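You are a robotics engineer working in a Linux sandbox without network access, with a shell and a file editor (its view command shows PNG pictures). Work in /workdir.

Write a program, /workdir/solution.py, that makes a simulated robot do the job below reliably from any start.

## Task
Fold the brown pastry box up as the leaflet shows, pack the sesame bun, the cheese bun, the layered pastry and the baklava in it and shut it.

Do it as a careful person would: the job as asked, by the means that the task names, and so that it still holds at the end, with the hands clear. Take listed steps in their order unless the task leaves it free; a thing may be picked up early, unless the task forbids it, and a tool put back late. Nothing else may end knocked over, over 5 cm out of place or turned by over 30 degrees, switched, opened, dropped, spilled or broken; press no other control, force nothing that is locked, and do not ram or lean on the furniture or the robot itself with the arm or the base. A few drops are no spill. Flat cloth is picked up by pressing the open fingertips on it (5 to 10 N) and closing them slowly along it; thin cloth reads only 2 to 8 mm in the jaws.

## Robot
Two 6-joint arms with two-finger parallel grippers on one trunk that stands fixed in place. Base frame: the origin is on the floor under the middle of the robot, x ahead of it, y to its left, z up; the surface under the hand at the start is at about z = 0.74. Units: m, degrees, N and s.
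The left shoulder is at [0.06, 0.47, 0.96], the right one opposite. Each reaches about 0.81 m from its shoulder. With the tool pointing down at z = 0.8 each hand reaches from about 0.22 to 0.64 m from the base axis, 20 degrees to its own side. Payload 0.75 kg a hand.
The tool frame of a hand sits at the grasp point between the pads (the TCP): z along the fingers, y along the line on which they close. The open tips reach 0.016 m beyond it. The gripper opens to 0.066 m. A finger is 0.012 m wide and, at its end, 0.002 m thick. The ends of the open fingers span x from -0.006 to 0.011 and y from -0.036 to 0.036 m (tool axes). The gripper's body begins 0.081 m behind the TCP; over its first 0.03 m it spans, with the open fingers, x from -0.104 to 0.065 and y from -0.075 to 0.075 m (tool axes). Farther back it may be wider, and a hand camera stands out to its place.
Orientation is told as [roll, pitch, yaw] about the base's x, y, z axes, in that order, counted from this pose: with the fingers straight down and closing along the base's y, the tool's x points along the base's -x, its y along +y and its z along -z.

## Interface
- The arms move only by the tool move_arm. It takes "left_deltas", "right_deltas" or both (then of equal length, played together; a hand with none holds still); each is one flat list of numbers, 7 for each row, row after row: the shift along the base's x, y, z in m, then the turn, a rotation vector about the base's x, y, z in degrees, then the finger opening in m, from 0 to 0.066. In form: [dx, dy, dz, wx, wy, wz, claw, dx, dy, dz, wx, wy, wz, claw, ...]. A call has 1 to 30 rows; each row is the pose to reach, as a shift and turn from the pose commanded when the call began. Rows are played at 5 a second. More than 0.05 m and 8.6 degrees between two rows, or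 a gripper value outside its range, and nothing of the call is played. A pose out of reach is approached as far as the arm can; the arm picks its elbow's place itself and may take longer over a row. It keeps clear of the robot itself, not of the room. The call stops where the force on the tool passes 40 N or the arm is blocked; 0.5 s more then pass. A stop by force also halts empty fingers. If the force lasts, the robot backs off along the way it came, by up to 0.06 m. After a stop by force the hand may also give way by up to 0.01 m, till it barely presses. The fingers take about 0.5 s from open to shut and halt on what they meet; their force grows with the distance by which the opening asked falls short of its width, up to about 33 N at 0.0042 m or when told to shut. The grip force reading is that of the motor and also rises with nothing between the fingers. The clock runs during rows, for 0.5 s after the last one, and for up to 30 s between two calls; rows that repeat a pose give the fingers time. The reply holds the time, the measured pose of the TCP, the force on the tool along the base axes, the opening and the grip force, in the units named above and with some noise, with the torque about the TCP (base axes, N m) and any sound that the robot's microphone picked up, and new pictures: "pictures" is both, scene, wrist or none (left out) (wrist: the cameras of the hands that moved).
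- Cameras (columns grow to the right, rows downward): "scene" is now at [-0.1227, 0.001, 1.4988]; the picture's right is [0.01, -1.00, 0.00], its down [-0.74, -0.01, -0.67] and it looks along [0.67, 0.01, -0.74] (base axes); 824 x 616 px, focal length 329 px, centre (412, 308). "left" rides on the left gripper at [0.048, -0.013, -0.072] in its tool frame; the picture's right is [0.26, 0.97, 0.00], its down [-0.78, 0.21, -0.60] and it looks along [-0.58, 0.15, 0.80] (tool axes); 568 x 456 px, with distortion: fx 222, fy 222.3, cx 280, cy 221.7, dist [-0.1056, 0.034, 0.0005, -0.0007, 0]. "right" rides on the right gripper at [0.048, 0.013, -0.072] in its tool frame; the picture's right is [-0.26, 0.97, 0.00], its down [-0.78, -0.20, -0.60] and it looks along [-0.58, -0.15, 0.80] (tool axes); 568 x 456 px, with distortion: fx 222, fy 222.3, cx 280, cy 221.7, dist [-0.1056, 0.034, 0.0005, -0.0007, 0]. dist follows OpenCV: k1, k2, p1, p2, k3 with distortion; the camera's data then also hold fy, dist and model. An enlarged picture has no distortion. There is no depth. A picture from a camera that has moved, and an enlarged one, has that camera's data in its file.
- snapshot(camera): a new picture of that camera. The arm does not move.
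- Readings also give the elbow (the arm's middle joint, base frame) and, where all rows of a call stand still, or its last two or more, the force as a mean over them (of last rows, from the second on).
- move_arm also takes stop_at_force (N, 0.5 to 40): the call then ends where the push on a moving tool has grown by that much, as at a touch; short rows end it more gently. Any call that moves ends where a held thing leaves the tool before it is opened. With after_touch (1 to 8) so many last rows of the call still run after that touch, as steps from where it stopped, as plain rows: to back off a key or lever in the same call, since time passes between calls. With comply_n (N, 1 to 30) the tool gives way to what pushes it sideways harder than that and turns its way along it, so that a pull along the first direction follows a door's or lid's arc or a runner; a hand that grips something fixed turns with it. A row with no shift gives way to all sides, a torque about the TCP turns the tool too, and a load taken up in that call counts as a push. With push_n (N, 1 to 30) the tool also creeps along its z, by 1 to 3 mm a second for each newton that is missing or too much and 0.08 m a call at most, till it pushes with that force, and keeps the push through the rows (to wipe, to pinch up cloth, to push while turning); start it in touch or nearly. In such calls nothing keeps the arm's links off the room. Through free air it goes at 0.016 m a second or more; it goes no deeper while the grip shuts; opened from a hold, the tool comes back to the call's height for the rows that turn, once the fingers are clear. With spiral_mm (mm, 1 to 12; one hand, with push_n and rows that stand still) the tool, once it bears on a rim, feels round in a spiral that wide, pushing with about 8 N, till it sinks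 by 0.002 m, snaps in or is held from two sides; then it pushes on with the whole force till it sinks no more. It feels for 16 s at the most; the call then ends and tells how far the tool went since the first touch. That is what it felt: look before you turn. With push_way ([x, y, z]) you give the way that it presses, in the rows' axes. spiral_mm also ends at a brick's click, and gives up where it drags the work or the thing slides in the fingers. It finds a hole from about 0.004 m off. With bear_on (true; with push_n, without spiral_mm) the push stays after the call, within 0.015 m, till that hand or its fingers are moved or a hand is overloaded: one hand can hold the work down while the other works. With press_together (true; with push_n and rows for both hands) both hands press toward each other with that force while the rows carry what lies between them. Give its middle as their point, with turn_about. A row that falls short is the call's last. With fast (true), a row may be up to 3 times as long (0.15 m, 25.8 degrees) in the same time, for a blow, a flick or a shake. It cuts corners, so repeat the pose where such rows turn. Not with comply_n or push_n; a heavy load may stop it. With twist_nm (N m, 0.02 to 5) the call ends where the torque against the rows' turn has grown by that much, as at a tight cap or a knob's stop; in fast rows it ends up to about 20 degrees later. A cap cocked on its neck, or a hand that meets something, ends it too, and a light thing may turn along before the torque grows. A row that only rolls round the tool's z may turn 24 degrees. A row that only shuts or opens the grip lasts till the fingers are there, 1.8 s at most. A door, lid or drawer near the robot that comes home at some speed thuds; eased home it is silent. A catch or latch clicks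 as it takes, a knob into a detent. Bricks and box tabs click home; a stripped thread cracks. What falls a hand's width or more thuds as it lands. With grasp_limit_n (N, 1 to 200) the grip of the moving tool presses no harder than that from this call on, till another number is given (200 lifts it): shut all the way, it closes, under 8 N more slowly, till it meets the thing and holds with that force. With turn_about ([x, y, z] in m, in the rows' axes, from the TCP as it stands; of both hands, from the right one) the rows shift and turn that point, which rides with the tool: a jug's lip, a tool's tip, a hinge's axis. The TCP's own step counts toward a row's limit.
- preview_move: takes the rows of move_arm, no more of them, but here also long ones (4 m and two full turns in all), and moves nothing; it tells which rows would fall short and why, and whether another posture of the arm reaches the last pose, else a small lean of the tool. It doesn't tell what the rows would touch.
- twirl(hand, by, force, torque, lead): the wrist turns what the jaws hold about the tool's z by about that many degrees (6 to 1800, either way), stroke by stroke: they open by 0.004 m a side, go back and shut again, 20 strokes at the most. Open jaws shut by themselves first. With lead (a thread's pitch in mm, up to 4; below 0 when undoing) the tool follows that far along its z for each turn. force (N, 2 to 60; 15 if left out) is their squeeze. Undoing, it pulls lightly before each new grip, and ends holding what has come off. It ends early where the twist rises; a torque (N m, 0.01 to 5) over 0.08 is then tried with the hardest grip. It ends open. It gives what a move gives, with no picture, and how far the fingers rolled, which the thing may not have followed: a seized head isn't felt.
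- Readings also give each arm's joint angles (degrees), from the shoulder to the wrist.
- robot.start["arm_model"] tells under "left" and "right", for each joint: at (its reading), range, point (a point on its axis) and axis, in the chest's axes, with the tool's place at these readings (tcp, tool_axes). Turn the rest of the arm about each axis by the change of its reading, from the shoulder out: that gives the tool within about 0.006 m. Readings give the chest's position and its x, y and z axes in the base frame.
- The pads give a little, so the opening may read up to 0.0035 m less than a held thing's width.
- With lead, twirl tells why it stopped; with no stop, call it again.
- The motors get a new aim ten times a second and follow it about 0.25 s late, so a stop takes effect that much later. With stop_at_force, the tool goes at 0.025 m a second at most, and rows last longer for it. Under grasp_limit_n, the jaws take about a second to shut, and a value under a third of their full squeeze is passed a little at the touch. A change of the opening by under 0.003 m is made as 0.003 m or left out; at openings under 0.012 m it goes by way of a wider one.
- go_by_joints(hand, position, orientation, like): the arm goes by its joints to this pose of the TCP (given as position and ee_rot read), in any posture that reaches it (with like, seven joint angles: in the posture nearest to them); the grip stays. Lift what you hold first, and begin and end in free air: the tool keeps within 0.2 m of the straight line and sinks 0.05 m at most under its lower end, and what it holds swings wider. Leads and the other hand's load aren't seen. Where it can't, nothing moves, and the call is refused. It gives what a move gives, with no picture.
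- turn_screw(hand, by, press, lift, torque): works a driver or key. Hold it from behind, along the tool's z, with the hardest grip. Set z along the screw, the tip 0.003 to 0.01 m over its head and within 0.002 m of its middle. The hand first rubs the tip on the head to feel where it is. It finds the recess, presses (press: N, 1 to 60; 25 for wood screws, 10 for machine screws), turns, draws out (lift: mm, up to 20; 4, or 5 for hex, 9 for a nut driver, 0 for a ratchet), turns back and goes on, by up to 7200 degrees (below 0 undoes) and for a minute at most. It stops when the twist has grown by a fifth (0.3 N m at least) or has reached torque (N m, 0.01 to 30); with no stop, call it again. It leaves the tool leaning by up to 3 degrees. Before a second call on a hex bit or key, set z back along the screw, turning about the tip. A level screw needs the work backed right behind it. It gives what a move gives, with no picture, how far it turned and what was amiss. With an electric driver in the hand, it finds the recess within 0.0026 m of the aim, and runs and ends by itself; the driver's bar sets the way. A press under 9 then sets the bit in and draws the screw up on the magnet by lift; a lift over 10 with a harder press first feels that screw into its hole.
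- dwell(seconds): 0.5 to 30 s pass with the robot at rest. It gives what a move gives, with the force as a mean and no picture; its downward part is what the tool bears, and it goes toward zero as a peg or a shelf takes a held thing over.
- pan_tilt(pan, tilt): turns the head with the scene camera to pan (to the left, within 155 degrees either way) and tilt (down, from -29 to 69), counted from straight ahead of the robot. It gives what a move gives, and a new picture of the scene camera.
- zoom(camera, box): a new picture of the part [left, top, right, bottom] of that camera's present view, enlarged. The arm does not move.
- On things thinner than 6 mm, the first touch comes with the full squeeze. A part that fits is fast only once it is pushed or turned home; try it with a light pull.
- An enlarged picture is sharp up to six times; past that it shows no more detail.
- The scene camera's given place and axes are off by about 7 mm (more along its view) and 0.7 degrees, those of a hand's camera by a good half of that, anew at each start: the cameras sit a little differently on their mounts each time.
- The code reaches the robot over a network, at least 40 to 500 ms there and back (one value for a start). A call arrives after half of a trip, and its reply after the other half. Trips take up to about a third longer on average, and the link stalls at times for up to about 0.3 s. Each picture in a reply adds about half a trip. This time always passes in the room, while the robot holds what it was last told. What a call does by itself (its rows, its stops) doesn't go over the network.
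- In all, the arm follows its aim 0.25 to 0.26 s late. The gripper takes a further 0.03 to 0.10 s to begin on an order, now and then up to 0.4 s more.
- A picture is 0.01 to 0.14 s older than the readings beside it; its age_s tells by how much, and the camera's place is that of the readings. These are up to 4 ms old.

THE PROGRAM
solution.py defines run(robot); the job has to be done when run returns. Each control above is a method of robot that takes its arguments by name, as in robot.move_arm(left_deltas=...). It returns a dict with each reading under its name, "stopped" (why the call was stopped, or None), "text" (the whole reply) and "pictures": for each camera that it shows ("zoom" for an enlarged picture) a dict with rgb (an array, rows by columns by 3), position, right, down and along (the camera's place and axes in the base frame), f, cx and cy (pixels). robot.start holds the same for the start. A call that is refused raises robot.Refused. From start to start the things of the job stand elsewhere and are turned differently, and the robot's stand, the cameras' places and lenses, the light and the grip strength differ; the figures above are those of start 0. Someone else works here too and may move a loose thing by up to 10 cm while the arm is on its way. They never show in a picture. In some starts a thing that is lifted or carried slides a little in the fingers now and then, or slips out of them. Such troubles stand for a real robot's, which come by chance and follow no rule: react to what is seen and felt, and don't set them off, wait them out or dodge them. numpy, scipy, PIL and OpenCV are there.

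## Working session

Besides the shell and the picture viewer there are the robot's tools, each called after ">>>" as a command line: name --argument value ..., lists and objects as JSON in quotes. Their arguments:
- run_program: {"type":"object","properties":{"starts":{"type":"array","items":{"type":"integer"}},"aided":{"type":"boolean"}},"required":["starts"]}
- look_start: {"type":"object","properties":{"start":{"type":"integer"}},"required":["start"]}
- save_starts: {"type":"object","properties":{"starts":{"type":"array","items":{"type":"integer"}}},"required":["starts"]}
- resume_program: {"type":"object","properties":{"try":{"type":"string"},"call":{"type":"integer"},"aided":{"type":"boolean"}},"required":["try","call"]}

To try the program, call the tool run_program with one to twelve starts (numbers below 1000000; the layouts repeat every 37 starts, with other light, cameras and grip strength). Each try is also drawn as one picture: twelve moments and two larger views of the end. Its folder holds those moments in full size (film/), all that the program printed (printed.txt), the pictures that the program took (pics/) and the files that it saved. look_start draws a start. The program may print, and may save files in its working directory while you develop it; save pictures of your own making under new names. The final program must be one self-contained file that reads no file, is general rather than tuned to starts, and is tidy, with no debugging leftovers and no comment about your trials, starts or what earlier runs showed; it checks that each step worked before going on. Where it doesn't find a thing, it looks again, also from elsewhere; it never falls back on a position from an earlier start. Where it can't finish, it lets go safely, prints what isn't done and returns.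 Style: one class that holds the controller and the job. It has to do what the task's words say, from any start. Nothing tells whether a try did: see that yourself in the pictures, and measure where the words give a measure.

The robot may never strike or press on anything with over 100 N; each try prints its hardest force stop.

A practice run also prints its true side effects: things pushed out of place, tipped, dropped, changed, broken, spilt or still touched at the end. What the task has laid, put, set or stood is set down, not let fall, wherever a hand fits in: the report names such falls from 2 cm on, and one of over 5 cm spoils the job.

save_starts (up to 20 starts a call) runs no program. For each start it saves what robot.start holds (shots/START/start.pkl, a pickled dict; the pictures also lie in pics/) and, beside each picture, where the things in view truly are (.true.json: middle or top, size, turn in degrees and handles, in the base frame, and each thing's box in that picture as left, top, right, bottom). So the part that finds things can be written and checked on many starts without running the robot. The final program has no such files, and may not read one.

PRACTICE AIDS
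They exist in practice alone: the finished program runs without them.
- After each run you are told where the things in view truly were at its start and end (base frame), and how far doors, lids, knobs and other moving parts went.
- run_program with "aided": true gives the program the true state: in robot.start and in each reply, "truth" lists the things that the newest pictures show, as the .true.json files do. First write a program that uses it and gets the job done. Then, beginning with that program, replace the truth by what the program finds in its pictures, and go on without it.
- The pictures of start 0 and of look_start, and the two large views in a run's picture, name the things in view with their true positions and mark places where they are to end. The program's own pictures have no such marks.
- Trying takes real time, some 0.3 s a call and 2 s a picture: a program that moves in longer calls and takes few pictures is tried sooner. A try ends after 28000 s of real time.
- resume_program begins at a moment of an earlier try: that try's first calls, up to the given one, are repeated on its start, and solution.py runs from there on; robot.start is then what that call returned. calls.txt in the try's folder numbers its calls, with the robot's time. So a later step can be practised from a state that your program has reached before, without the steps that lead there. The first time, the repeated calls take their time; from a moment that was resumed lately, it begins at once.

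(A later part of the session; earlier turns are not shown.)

View /workdir/m.png

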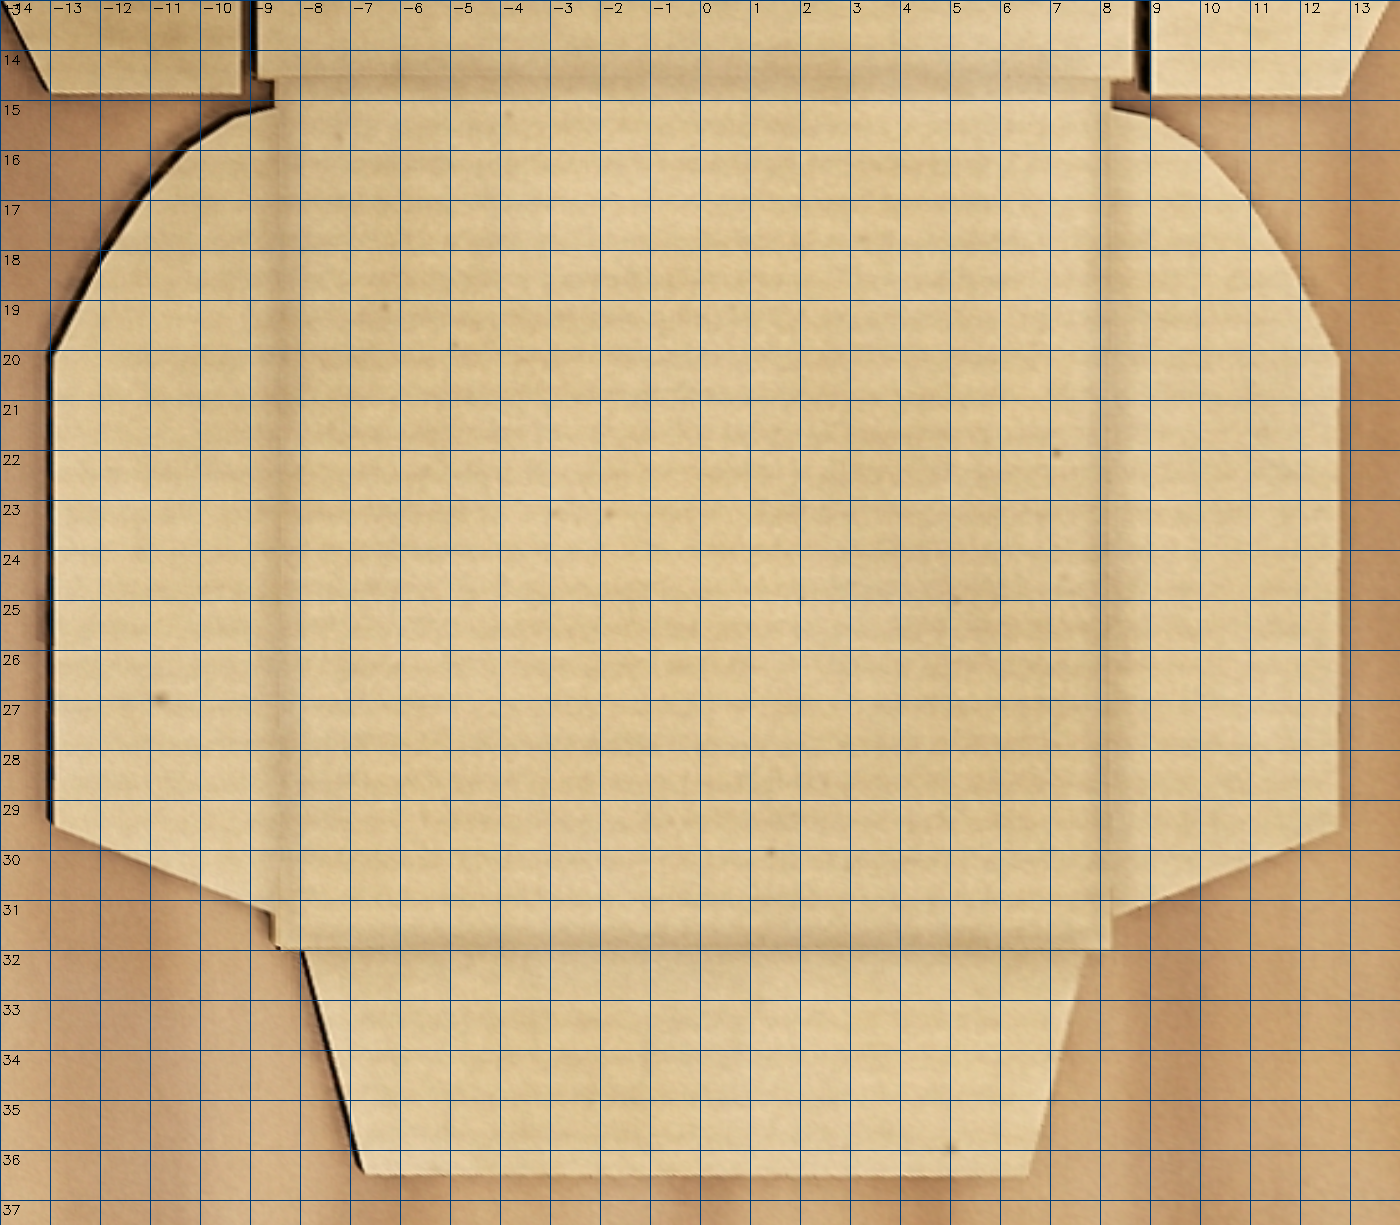

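```bash
cd /workdir; ls; cat lib1.py; cat st1.py; cat ex/b1.py; cat mk.py; cat lg.sh
```

```text
an1.py
an2.py
cam.py
ex
lg.sh
lib0.py
lib1.py
m.png
mk.py
mk.sh
mont.py
pics
runs
shots
solution.py
st1.py
start0
summ.py
t1.py
t2.py
vis.py
import numpy as np, json, time, pickle, base64, builtins
from scipy.spatial.transform import Rotation as Rot
def print(*a):
    with open('log.txt','a') as f: builtins.print(*a,file=f)
np.set_printoptions(precision=4,suppress=True,linewidth=200)
R0=np.diag([-1.,1.,-1.]); SG={'left':-1,'right':1}; L,R_='left','right'
X,Y,Z=np.eye(3)
def V(*a): return np.array(a,float)
def cs(a): a=np.radians(a); return np.cos(a),np.sin(a)
def rpy2R(r): return Rot.from_euler('xyz',r,degrees=True).as_matrix()@R0
def rv(v): return Rot.from_rotvec(np.radians(v)).as_matrix()
def rvec(A,B): return Rot.from_matrix(A@B.T).as_rotvec(degrees=True)
def unit(v): v=np.asarray(v,float); return v/np.linalg.norm(v)
def frame(z,y):
    z=unit(z); y=np.asarray(y,float); y=unit(y-z*(y@z)); return np.column_stack([np.cross(y,z),y,z])
def Rz(a): c,s=np.cos(a),np.sin(a); return np.array([[c,-s,0],[s,c,0],[0,0,1.]])
def Ry(a): c,s=np.cos(a),np.sin(a); return np.array([[c,0,s],[0,1.,0],[-s,0,c]])
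def Rx(a): c,s=np.cos(a),np.sin(a); return np.array([[1.,0,0],[0,c,-s],[0,s,c]])
LIM=np.radians([[-175,175],[-104,70],[2,178],[-175,175],[-105,126],[-175,175]])
def fk(h,q):
    s=SG[h]; A=Rz(s*q[0]); R=A@Ry(q[1]+q[2])@Rz(s*q[3])@Ry(q[4])@Rz(s*q[5])
    return np.array([0.06,-0.47*s,0.96])+A@(Ry(q[1])@[0.06,0,0.3]+Ry(q[1]+q[2])@[0,0,0.3])+R[:,2]*0.1997,R
def ik(h,p,R,near=None):
    s=SG[h]; w=np.array(p)-R[:,2]*0.1997-[0.06,-0.47*s,0.96]
    az=np.arctan2(w[1],w[0]); r=np.hypot(w[0],w[1]); d=np.hypot(r,w[2]); a=np.hypot(0.06,0.3); o=np.arctan2(0.06,0.3)
    if d>a+0.3: return None
    el=np.arccos((d*d-a*a-0.09)/(0.6*a)); up=np.arctan2(r,w[2])-np.arctan2(0.3*np.sin(el),a+0.3*np.cos(el))
    M=(Rz(az)@Ry(up+el)).T@R
    q5=np.arccos(np.clip(M[2,2],-1,1)); q4=np.arctan2(M[1,2],M[0,2]); q6=np.arctan2(M[2,1],-M[2,0])
    q=np.array([s*az,up-o,el+o,s*q4,q5,s*q6])
    if near is not None:
        alt=q+[0,0,0,np.pi,-2*q5,np.pi]
        C=[near+(c-near+np.pi)%(2*np.pi)-np.pi for c in (q,alt)]
        q=min(C,key=lambda c:np.abs(c-near).sum())
    return q
def jq(r,h): return np.radians(np.array(r[h+'_joint angles'])[[0,1,3,4,5,6]])
def jac(h,q,tip=np.zeros(3)):
    s=SG[h]; A=Rz(s*q[0]); S=np.array([0.06,-0.47*s,0.96]); E=S+A@Ry(q[1])@[0.06,0,0.3]; Fm=A@Ry(q[1]+q[2]); W=E+Fm[:,2]*0.3
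    G=Fm@Rz(s*q[3]); R=G@Ry(q[4])@Rz(s*q[5]); P=W+R[:,2]*0.1997+R@tip
    ax=[np.array([0,0,s*1.]),A[:,1],A[:,1],s*Fm[:,2],G[:,1],s*R[:,2]]; pt=[S,S,E,W,W,W]
    return np.array([np.cross(a,P-o) for a,o in zip(ax,pt)]).T
DEAD=np.radians([0.25,0.6,0.46,0.14,0.14,0.33]); SAG=np.radians([0,2.5,1.75,5.5,4.5,0]); KJ=np.array([70.,250,200,60,90,10])
def sag(h,q): return SAG*-jac(h,q,np.array([-0.01,0,-0.12]))[2]
TIP=0.015; O=np.zeros(3)
class Hand:
    pass
class Bot:
    def __init__(s,robot,state=None):
        s.r=robot; s.last={}; s.T={}; s.n=0; s.note(robot.start); s.H={}
        if state:
            d=pickle.loads(base64.b64decode(state)); s.n=d.pop('n')
            for h,v in d.pop('H').items(): s.H[h]=Hand(); s.H[h].__dict__.update(v)
            s.__dict__.update(d); s.note(robot.start); return
        for h in SG:
            a=s.H[h]=Hand(); q=s.q(h); a.cp,a.cR=fk(h,q-sag(h,q))[0],R0.copy(); a.dir=np.zeros(6); a.f=O; a.side=0; a.off=O
            a.g=s.last[h+'_grip_width']; a.R=s.rot(h); a.p=s.at(h)
    def mark(s,name):
        d={k:v for k,v in s.__dict__.items() if k not in('r','last','H')}; d['H']={h:dict(a.__dict__) for h,a in s.H.items()}
        open('state_%s.txt'%name,'w').write('%d %s'%(s.n,base64.b64encode(pickle.dumps(d)).decode())); print('=====',name,'call',s.n,'t',s.last['t'])
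    def call(s,name,**kw): s.n+=1; return s.note(getattr(s.r,name)(**kw))
    def note(s,r):
        s.last.update({k:v for k,v in r.items() if k!='truth'})
        for t in r.get('truth') or []: s.T[t['name'].replace('brown pastry box ','')]={**t,'n':s.n}
        return r
    def pos(s,h): return np.array(s.last[h+'_position'])
    def rot(s,h): return rpy2R(s.last[h+'_ee_rot'])
    def F(s,h): return np.array(s.last[h+'_ft_force'])
    def q(s,h): return ik(h,s.pos(h),s.rot(h),jq(s.last,h))
    def pt(s,h,g): return V(0.003,s.H[h].side*g/2,TIP)
    def finger(s,h,side):
        a=s.H[h]; a.p=a.p+a.R[:,1]*(side-a.side)*a.g/2; a.side=side
    def at(s,h): return s.pos(h)+s.rot(h)@s.pt(h,s.last[h+'_grip_width'])+s.H[h].off
    def go(s,step=0.03,ang=6,hold=0,**kw):
        W={h:kw.pop(h) for h in SG if h in kw}
        W={h:[w] if isinstance(w,tuple) else w for h,w in W.items()}
        rows={h:[] for h in W}; cur={h:(s.H[h].p,s.H[h].R,s.H[h].g,s.H[h].f) for h in W}
        for k in range(max(len(w) for w in W.values())):
            nxt={};n=1
            for h in W:
                w=W[h][min(k,len(W[h])-1)]; w=tuple(w)+(None,)*(4-len(w))
                nxt[h]=tuple(c if x is None else np.array(x,float) for c,x in zip(cur[h],w))
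                n=max(n,int(np.ceil(np.linalg.norm(nxt[h][0]-cur[h][0])/step-1e-9)),int(np.ceil(np.linalg.norm(rvec(nxt[h][1],cur[h][1]))/ang-1e-9)))
            for h in W:
                a,b=cur[h],nxt[h]; v=rvec(b[1],a[1])
                rows[h]+=[(a[0]*(1-t)+b[0]*t,rv(v*t)@a[1],a[2]*(1-t)+b[2]*t,a[3]*(1-t)+b[3]*t) for t in np.arange(1,n+1)/n]
            cur=nxt
        cmd={}
        for h in W:
            a=s.H[h]; rows[h]+=[rows[h][-1]]*hold
            q0=ik(h,a.p-a.off-a.R@s.pt(h,a.g),a.R,jq(s.last,h)); cmd[h]=[]
            for p,R,g,f in rows[h]:
                q=ik(h,p-a.off-R@s.pt(h,g),R,q0)
                assert q is not None and (q>LIM[:,0]).all() and (q<LIM[:,1]).all(),(h,p,R[:,2],None if q is None else np.degrees(q))
                a.dir=np.clip(a.dir+(q-q0)/np.radians(0.25),-1,1); q0=q
                cmd[h].append((*fk(h,q-sag(h,q)+DEAD*a.dir+jac(h,q,s.pt(h,g)).T@f/KJ),g))
            a.p,a.R,a.g,a.f=rows[h][-1]
        prev={h:(s.H[h].cp,s.H[h].cR) for h in W}; out={h:[] for h in W}
        for i in range(len(cmd[h])):
            n=max(int(np.ceil(max(np.linalg.norm(cmd[h][i][0]-prev[h][0])/0.048,np.linalg.norm(rvec(cmd[h][i][1],prev[h][1]))/8.3,1e-6))) for h in W)
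            for h in W:
                a,b=prev[h],cmd[h][i]; v=rvec(b[1],a[1])
                out[h]+=[(a[0]+(b[0]-a[0])*k/n,rv(v*k/n)@a[1],b[2]) for k in range(1,n+1)]; prev[h]=b
        N=len(out[h]); pics=kw.pop('pictures',None)
        for i in range(0,N,30):
            a={h+'_deltas':[float(x) for p,R,g in out[h][i:i+30] for x in [*(p-s.H[h].cp),*rvec(R,s.H[h].cR),min(0.066,max(0,g))]] for h in W}
            if pics and i+30>=N: a['pictures']=pics
            r=s.call('move_arm',**a,**kw)
            for h in W: s.H[h].cp,s.H[h].cR=out[h][i:i+30][-1][:2]
            if r['stopped'] or 'short' in r['text']:
                print('STOPPED',r['stopped'],[l for l in r['text'].split('\n') if 'short' in l])
                if 'stop_at_force' not in kw: s.show(); raise SystemExit
                for h in W:
                    a=s.H[h]; q=s.q(h); a.cp,a.cR=fk(h,q-sag(h,q)); a.p,a.R,a.f=s.at(h),s.rot(h),O
                break
            snd=[l for l in r['text'].split('\n') if 'sound' in l.lower() or 'click' in l.lower()]
            if snd: print('SOUND',snd)
        return r
    def show(s,tag='',hs=SG):
        for h in hs:
            a=s.H[h]; print(f'[{s.n}]',tag,h[0],'B',np.round(s.B(s.at(h))*1000).astype(int),'err',np.round(s.A.T@(s.at(h)-a.p)*1000,1),'F',s.F(h),'g',s.last[h+'_grip_width'],'q',np.round(np.degrees(jq(s.last,h))).astype(int))
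    def zoomat(s,P,w):
        c=s.cam; d=np.array(P)-c['position']; z=d@c['along']
        u=c['cx']+c['f']*(d@c['right'])/z; v=c['cy']+c['f']*(d@c['down'])/z; a=c['f']*w/z/2
        return s.call('zoom',camera='scene',box=[int(u-a),int(v-a*.75),int(u+a),int(v+a*.75)])
    def head(s,pan=15,tilt=55):
        c=s.call('pan_tilt',pan=pan,tilt=tilt)['pictures']['scene']; s.cam={k:np.array(v) for k,v in c.items() if k in('position','right','down','along','f','cx','cy')}; s.box()
    def peek(s,tag='',y=0,w=0.45):
        s.zoomat(s.W(0,y,0.03),w); s.box(); s.angles(tag)
    def angles(s,tag=''):
        b=s.T.get('brown pastry box',{})
        print('  ',tag,'[%d]'%s.n,b.get('centre'),b.get('yaw'),b.get('tilt'),' '.join('%s=%.0f%s'%(''.join(w[0] for w in k.split()),t['now'],'' if t['n']==s.n else '?') for k,t in sorted(s.T.items()) if 'now' in t and abs(t['now'])>0.9))
    def box(s):
        b=s.T['brown pastry box']; c=np.array(b['centre']); s.c=V(c[0],c[1],0.74); s.A=Rz(np.radians(b['yaw'])); s.yaw=b['yaw']
    def ang(s,k): return s.T[k]['now']
    def W(s,x,y,z=0): return s.c+s.A@[x,y,z]
    def B(s,p): return s.A.T@(p-s.c)
    def tool(s,lx,ly,close):
        return s.A@frame([-np.tan(np.radians(lx)),-np.tan(np.radians(ly)),-1],close)
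    def touch(s,h,P,z,f=0,deep=0.004):
        a=s.H[h]; P=V(P[0],P[1],z); s.go(**{h:(P+[0,0,0.012],None,None,O)},step=0.02)
        for k in range(6):
            s.go(**{h:(P-[0,0,deep*k-0.002],)},step=0.006,hold=1)
            if s.at(h)[2]-a.p[2]>0.0025: break
        d=z-s.at(h)[2]; a.off=a.off+[0,0,d]; a.p=a.p+[0,0,d]
        s.go(**{h:(s.at(h),None,None,[0,0,-f])},hold=1); s.show('touch k=%d off=%.1f'%(k,a.off[2]*1000),[h])
    def rise(s,h,z=0.12):
        a=s.H[h]; s.go(**{h:[(None,None,None,O),(V(*a.p[:2],0.74+z),)]})
    def wait(s,t): s.call('dwell',seconds=t)
    def park(s,*hs,R=None):
        s.go(**{h:[(V(*s.H[h].p[:2],max(0.9,s.H[h].p[2])),None,None,O),(V(0.33,-0.4*SG[h],0.96),R)] for h in hs},step=0.045,ang=8)
class Job(Bot):
    def hold(s,h,x,y,lx,ly,close,f=25,z=0.003):
        s.finger(h,0); s.go(**{h:[(V(*s.W(x,y)[:2],max(s.H[h].p[2],0.74+0.09)),s.tool(lx,ly,close),0.0,O),(s.W(x,y,0.03),)]}); s.touch(h,s.W(x,y),0.74+z,f)
    def drag(s,h,d,f=10,mu=0.5):
        a=s.H[h]; d=V(*d,0); g=a.p+d; u=unit(d)
        s.go(**{h:[(None,None,None,mu*f*u-f*Z),(g,),(None,None,None,-f*Z)]},step=0.01,hold=1); s.show('drag',[h])
    def side(s,e,y=0.0,lean=12,N=16,top=128):
        name='right side' if e>0 else 'left side'; a=s.H[L]
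        s.finger(L,-e); R=s.tool(e*lean,6,-X)
        s.go(left=[(s.W(e*0.15,y,0.1),R,0.066,O)])
        hf=s.H[R_].f
        for t in range(4):
            s.go(left=(s.W(e*0.15,y,0.02),None,None,O))
            s.touch(L,s.W(e*0.15,y),0.74,1.5)
            s.go(left=[(s.W(e*0.139,y),),(None,None,None,s.A@[-e*N/2,0,-1.5]),(None,None,None,s.A@[-e*N,0,-1.5])],right=[(None,),(None,None,None,hf+s.A@[e*N/6,0,0]),(None,None,None,hf+s.A@[e*N/3,0,0])],hold=1,step=0.004); s.show('edge',[L])
            p=a.p=s.at(L)
            s.go(left=[(p+s.A@[e*0.054*(cs(t)[0]-1),0,0.054*cs(t)[1]],None,None,s.A@[-e*(N-max(0,t-20)/20*(N-7)),0,0]) for t in range(5,41,5)],pictures='wrist'); s.show('lift',[L]); s.box(); s.angles()
            if s.ang(name)>20: break
            s.go(left=(s.W(e*0.15,y,0.03),None,None,O),right=(None,None,None,hf))
        def arc(t): c,n=cs(t); return (s.W(e*(0.0865+0.046*c),y,0.0015+0.046*n),None,max(0.025,0.066-(t-40)*0.001),s.A@[-e*2*n,0,2*c])
        s.go(left=[arc(t) for t in np.linspace(50,top,11)],right=(None,None,None,hf),hold=15,pictures='wrist'); s.show('over',[L]); s.angles()
        s.go(left=[arc(t)[:3]+(O,) for t in (110,95,80,65)]+[(s.W(e*0.125,y,0.1),)])
    def ear(s,e,f,lx=0,ly=0,top=165):
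        th=s.ang('right side' if e>0 else 'left side'); c,n=cs(th)
        u=V(e*c,0,n); nn=V(-e*n,0,c); Hh=V(e*0.0865,f*0.0884,0.0015)
        s.finger(L,0); R=s.tool(lx,ly,-X)
        def at(t):
            c,n=cs(t); d=c*f*Y+n*nn; m=n*f*Y-c*nn
            return s.W(*(Hh+0.052*u+0.036*d+0.013*m))+R[:,2]*0.024
        p=at(-25); s.go(left=[(V(*p[:2],0.84),R,0.0,O),(p,)])
        s.go(left=[(at(t),) for t in np.linspace(-10,top,14)],hold=12,pictures='wrist'); s.show('ear',[L]); s.angles('held')
        s.go(left=[(at(t),) for t in np.linspace(top,100,4)]); s.rise(L,0.1)
def run(robot):
    b=Job(robot); b.park(L,R_); b.head()
    b.hold(R_,-0.05,0.0,-15,-32,X,f=28)
    b.side(1,y=0.03); b.park(L); b.peek('far')
    b.go(right=(None,None,None,-10*Z)); b.drag(R_,[0.025,0]); b.peek('dragged')
    b.rise(R_,0.03); b.mark('near')
    b.hold(R_,0.03,-0.04,-18,-36,X,f=28); b.peek()
    b.side(-1,y=-0.03); b.park(L); b.peek('near')
    b.go(right=(None,None,None,-10*Z)); b.drag(R_,[-0.06,0]); b.peek('dragged')
    b.rise(R_,0.1); b.mark('ears')
    b.hold(R_,0,-0.18,-5,-40,X,f=25); b.peek()
    b.ear(1,1); b.peek('ear')
    b.ear(-1,1); b.peek('ear')
    b.ear(-1,-1,0,10); b.peek('ear')
    b.ear(1,-1,-10,18); b.peek('ear')
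    b.rise(R_,0.1); b.mark('front')
import sys,glob
# mk.py EXP [RUN STAGE]
parts=['lib1.py','st1.py','ex/%s.py'%sys.argv[1]]; st='None'
if len(sys.argv)>2:
    d=glob.glob('runs/%s*'%sys.argv[2])[0]; n,b=open('%s/state_%s.txt'%(d,sys.argv[3])).read().split(); st=repr(b); print('resume',d,'call',n)
open('solution.py','w').write('STATE=%s\n'%st+''.join(open(p).read() for p in parts))
#!/bin/bash
d=$(ls -d /workdir/runs/* | tail -1); echo $d; cut -c1-${2:-170} $d/log.txt | grep -Ev "${1:-touch}"
```

```bash
cd /workdir; cat vis.py; cat cam.py; cat t2.py
```

```text
import numpy as np, cv2
from scipy.spatial.transform import Rotation as Rot
HALF=0.0015
def _panels():
    def both(half): return half+[(-x,y) for x,y in half[::-1]]
    P={'base':(None,(0,0),(0,0),both([(.0865,-.0915),(.0865,.0915)]))}
    for e,n in ((1,'right'),(-1,'left')):
        P[n+' side']=('base',(e*.0865,0),(e,0),[(e*.0865,-.0884),(e*.14,-.0884),(e*.14,.0884),(e*.0865,.0884)])
        for f,m in ((-1,'front'),(1,'back')):
            P[f'{n} {m} ear']=(n+' side',(0,f*.0884),(0,f),[(e*x,f*y) for x,y in ((.0895,.0884),(.1385,.0884),(.1385,.129),(.1285,.149),(.0895,.149))])
    P['front wall']=('base',(0,-.0915),(0,-1),both([(.088,-.0915),(.088,-.1445)]))
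    P['wall top']=('front wall',(0,-.1445),(0,-1),both([(.0845,-.1445),(.0845,-.152)]))
    P['inner wall']=('wall top',(0,-.152),(0,-1),both([(.0845,-.152),(.0815,-.2035),(.065,-.2035),(.0635,-.2065),(.0325,-.2065),(.031,-.2035)]))
    P['back wall']=('base',(0,.0915),(0,1),both([(.087,.0915),(.087,.1445)]))
    P['lid']=('back wall',(0,.1445),(0,1),both([(.082,.1445),(.082,.318)]))
    for e,n in ((1,'right'),(-1,'left')):
        arc=[(.082+.046*np.sin(t),.2005-.0495*np.cos(t)) for t in np.linspace(0,np.pi/2,7)]
        P[n+' lid wing']=('lid',(e*.082,0),(e,0),[(e*x,y) for x,y in arc+[(.128,.2955),(.1115,.312),(.082,.312)]])
    P['lid flap']=('lid',(0,.318),(0,1),both([(.078,.318),(.078,.345),(.0665,.365)]))
    return P
PANELS=_panels(); NAMES=list(PANELS)
SLOTS=[[(e*x,y) for x,y in ((.030,-.0872),(.0665,-.0872),(.0665,-.0832),(.030,-.0832))] for e in (1,-1)]
def _raster():
    m=np.full((1300,700),-1,np.int16)
    px=lambda P:np.round((np.array(P)+[.175,.25])*2000*16-8).astype(np.int32)
    for i,n in enumerate(NAMES): cv2.fillPoly(m,[px(PANELS[n][3])],i,shift=4)
    for S in SLOTS: cv2.fillPoly(m,[px(S)],-1,shift=4)
    return m
LABEL=_raster()
def label(xy):
    i=np.clip(((xy[...,0]+.175)*2000).astype(int),0,699); j=np.clip(((xy[...,1]+.25)*2000).astype(int),0,1299)
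    return LABEL[j,i]
def _samples(gap=0.005):
    out=[]
    for i,poly in [(i,PANELS[n][3]) for i,n in enumerate(NAMES)]+[(0,S) for S in SLOTS]:
        poly=np.array(poly)
        for a,b in zip(poly,np.roll(poly,-1,0)):
            l=np.linalg.norm(b-a)
            if l<0.005: continue
            t=(b-a)/l; n=np.array([t[1],-t[0]]); k=max(1,int(l/gap))
            for s in (np.arange(k)+.5)/k:
                p=a+(b-a)*s
                m=n if label(p-n*.001)==i else -n
                o=int(label(p+m*.0007))
                if o<0 or PANELS[NAMES[i]][0]==NAMES[o]: out.append((*p,*t,*m,i,o>=0))
    return np.array(out)
SAMPLES=_samples()
def placed(angles):
    """rotation and shift of each panel, flat coordinates to box frame"""
    Rs,ts=[np.eye(3)],[np.array([0,0,HALF])]
    for i,n in enumerate(NAMES[1:],1):
        par,piv,d,_=PANELS[n]; k=NAMES.index(par); piv=np.array([*piv,0.]); d=np.array([*d,0.])
        c,s=np.cos(np.radians(angles[i])),np.sin(np.radians(angles[i])); z=np.array([0,0,1.])
        Q=np.eye(3)+(c-1)*(np.outer(d,d)+np.outer(z,z))+s*(np.outer(z,d)-np.outer(d,z))
        Rs.append(Rs[k]@Q); ts.append(ts[k]+Rs[k]@(piv-Q@piv))
    return np.array(Rs),np.array(ts)
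class View:
    def __init__(s,pic):
        s.p=np.array(pic['position'],float); M=np.array([pic['right'],pic['down'],pic['along']],float); u,_,v=np.linalg.svd(M); s.M=u@v
        s.f=np.array([pic['f'],pic.get('fy',pic['f'])],float); s.c=np.array([pic['cx'],pic['cy']],float)-0.5
        s.k=np.array(pic['dist'],float) if pic.get('dist') is not None else np.zeros(5)
        s.rgb=np.asarray(pic['rgb']); s.log=np.log(cv2.GaussianBlur(s.rgb.astype(np.float32),(0,0),0.8)+12)
        dark=cv2.morphologyEx((s.rgb[...,0]<62).astype(np.uint8),cv2.MORPH_OPEN,np.ones((7,7),np.uint8))
        s.dark=cv2.dilate(dark,np.ones((9,9),np.uint8)).astype(np.float32)
    def cam(s,d):
        z=np.maximum(d[...,2],1e-3); x,y=d[...,0]/z,d[...,1]/z; r=np.minimum(x*x+y*y,4.0); k1,k2,p1,p2,k3=s.k; m=1+r*(k1+r*(k2+r*k3))
        return np.stack([x*m+2*p1*x*y+p2*(r+2*x*x),y*m+p1*(r+2*y*y)+2*p2*x*y],-1)*s.f+s.c
    def px(s,P): return s.cam((P-s.p)@s.M.T)
def grab(img,uv,border=0):
    return cv2.remap(img,uv[...,0].astype(np.float32),uv[...,1].astype(np.float32),cv2.INTER_LINEAR,borderMode=cv2.BORDER_CONSTANT,borderValue=border)
def edges(R,t,angles):
    """sample points, tangents, outward normals, face normals in the world"""
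    Rs,ts=placed(angles); Rs,ts=R@Rs,ts@R.T+t; k=SAMPLES[:,6].astype(int); Q=Rs[k]
    e=lambda a:np.einsum('nij,nj->ni',Q[:,:,:2],a)
    return e(SAMPLES[:,:2])+ts[k],e(SAMPLES[:,2:4]),e(SAMPLES[:,4:6]),Q[:,:,2],Rs,ts
def lines(v,R,t,angles,check=True):
    P,T,N,F,Rs,ts=edges(R,t,angles); D=v.p-P; k=SAMPLES[:,6].astype(int)
    F=F*np.sign((F*D).sum(1))[:,None]; cut=(N*D).sum(1)>0
    A=P+F*HALF; B=np.where(cut[:,None],P-F*HALF,A)
    if not check: return A,B
    ok=(SAMPLES[:,7]==0)|(np.abs(angles[k])>25)
    for i in range(len(NAMES)):
        o=(v.p-ts[i])@Rs[i]; a=(A-ts[i])@Rs[i]; lam=a[:,2]/(a[:,2]-o[2]+1e-12)
        ok&=~((k!=i)&(lam>0)&(lam<1)&(np.abs(a[:,2])>0.002)&(label(a[:,:2]+(o[:2]-a[:,:2])*np.clip(lam,0,1)[:,None])==i))
    ok&=((A-v.p)@v.M[2])>0.02
    return A,B,T,ok
def profile(v,R,t,angles,w):
    A,B,T,ok=lines(v,R,t,angles); a=v.px(A); b=v.px(B); tg=v.px(A+T*0.002)-a; ln=np.linalg.norm(tg,axis=1)+1e-9; tg/=ln[:,None]
    n=np.stack([tg[:,1],-tg[:,0]],1); h,wd=v.dark.shape
    ok&=(a[:,0]>3)&(a[:,0]<wd-4)&(a[:,1]>3)&(a[:,1]<h-4)&(grab(v.dark,a[None],1)[0]<.5)
    I=np.flatnonzero(ok); a,b,n,tg,ln=a[I],b[I],n[I],tg[I],ln[I]
    if not len(I): return I,a,n,np.zeros((0,2*w+1))
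    d=np.arange(-w-1,w+2.); G=0
    for c in (a,b):
        uv=c[:,None]+n[:,None]*d[:,None]
        S=sum(grab(v.log,uv+(tg*np.minimum(ln,4)[:,None]*j)[:,None]) for j in (-1,-.5,0,.5,1))/5
        g=S[:,2:]-S[:,:-2]; m=g.mean(2,keepdims=True)
        bad=grab(v.dark,uv,1)[:,1:-1]>0.01
        G=G+np.where(bad,0,np.sqrt(m[...,0]**2+4*((g-m)**2).sum(2)))
    return I,a,n,G/2
def fit(views,R,t,angles,free,sig,widths=(12,8,5,3,3),asig=20):
    """refine a box pose (6 numbers with prior spreads sig) and the hinge angles in free"""
    x=np.zeros(6+len(free)); prior=1/np.r_[sig,[asig]*len(free)]
    def state(x):
        a=angles.copy(); a[free]+=x[6:]
        return Rot.from_rotvec(np.radians(x[3:6])).as_matrix()@R,t+x[:3],a
    eps=np.r_[[1e-4]*3,[.02]*3,[.1]*len(free)]
    for w in widths:
        J,r,W=[],[],[]
        for v in views:
            I,a,n,G=profile(v,*state(x),w)
            if not len(I): continue
            d=np.arange(-w,w+1.); S=np.minimum(G,.3)*np.exp(-.5*(d/w/.9)**2)+G*1e-3; j=np.clip(S.argmax(1),1,2*w-1); k=np.arange(len(I))
            g0,g1,g2=G[k,j-1],G[k,j],G[k,j+1]
            r.append(d[j]+np.clip(.5*(g0-g2)/np.minimum(g0-2*g1+g2,-1e-6),-.5,.5)); W.append(np.clip((g1-.025)/.08,0,1))
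            J.append(np.array([((v.px(lines(v,*state(x+e),False)[0][I])-a)*n).sum(1)/e.sum() for e in np.diag(eps)]).T)
        if not J: break
        J,r,W=np.vstack(J),np.concatenate(r),np.concatenate(W); dx=np.zeros(len(x))
        for c in (w,w/2,w/3,w/3):
            u=W/(1+((r-J@dx)/max(c,1))**2)**2*.25
            H=J.T@(J*u[:,None])+np.diag(prior**2); dx=np.linalg.solve(H,J.T@(u*r)-prior**2*x)
        x=x+dx
    res=r-J@dx
    return (*state(x),dict(n=len(r),good=float((W*(np.abs(res)<1.5)).sum()/len(r)),sd=np.sqrt(np.diag(np.linalg.inv(H)))))
def draw(v,R,t,angles,scale=1):
    im=cv2.resize(v.rgb[:,:,::-1].copy(),None,fx=scale,fy=scale,interpolation=cv2.INTER_CUBIC); A,B,T,ok=lines(v,R,t,angles)
    for P,c in ((B,(255,0,0)),(A,(0,0,255))):
        for p in v.px(P[ok]):
            if np.abs(p).max()<5000: cv2.circle(im,tuple(np.round(((p+.5)*scale-.5)*8).astype(int)),8,c,-1,cv2.LINE_AA,3)
    return im
import numpy as np, json, cv2
def load(fn):
    c=json.load(open(fn.replace('.png','.json'))); c['rgb']=cv2.imread(fn)[:,:,::-1].copy(); return c
def proj(c,P):
    d=np.asarray(P,float)-c['position']; z=d@c['along']; x=d@c['right']/z; y=d@c['down']/z
    if c.get('dist'):
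        k1,k2,p1,p2,k3=c['dist']; r=x*x+y*y; m=1+k1*r+k2*r*r
        x,y=x*m+2*p1*x*y+p2*(r+2*x*x),y*m+p1*(r+2*y*y)+2*p2*x*y
    return np.stack([c['cx']+c['f']*x,c['cy']+c.get('fy',c['f'])*y],-1)
from vis import *; import cam,glob
best=None
for f in sorted(glob.glob('runs/00[2-5]_start0/pics/*zoom.png')):
    v=View(cam.load(f)); R=np.eye(3); t=np.array([.403,.146,.74]); a=np.zeros(len(NAMES))
    p=v.px(np.array([[.4,.5,.74],[.4,.25,.74]])); 
    if (p>0).all() and (p[:,0]<v.rgb.shape[1]).all() and (p[:,1]<v.rgb.shape[0]).all():
        R,t,a,q=fit([v],R,t,a,[],[.02,.02,.02,1,1,3],widths=(25,15,8,5,3,3)); print(f,v.f,t,q['n'],q['good'])
        if q['good']>.6 and (best is None or v.f[0]>best[0].f[0]): best=v,R,t
v,R,t=best
k=5000; xs=np.arange(-.14,.14,1/k); ys=np.arange(.13,.375,1/k); XX,YY=np.meshgrid(xs,ys)
im=grab(v.rgb,v.px(np.stack([XX,YY,XX*0+.003],-1)@R.T+t))[:,:,::-1].copy()
for x in np.arange(-.14,.14,.01): cv2.line(im,(int(round((x+.14)*k)),0),(int(round((x+.14)*k)),2000),(120,60,0),1); cv2.putText(im,'%d'%round(x*100),(int((x+.14)*k)+2,12),0,.45,(0,0,0))
for y in np.arange(.13,.375,.01): cv2.line(im,(0,int(round((y-.13)*k))),(2000,int(round((y-.13)*k))),(120,60,0),1); cv2.putText(im,'%d'%round(y*100),(2,int((y-.13)*k)+14),0,.45,(0,0,0))
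cv2.imwrite('m.png',im)
```

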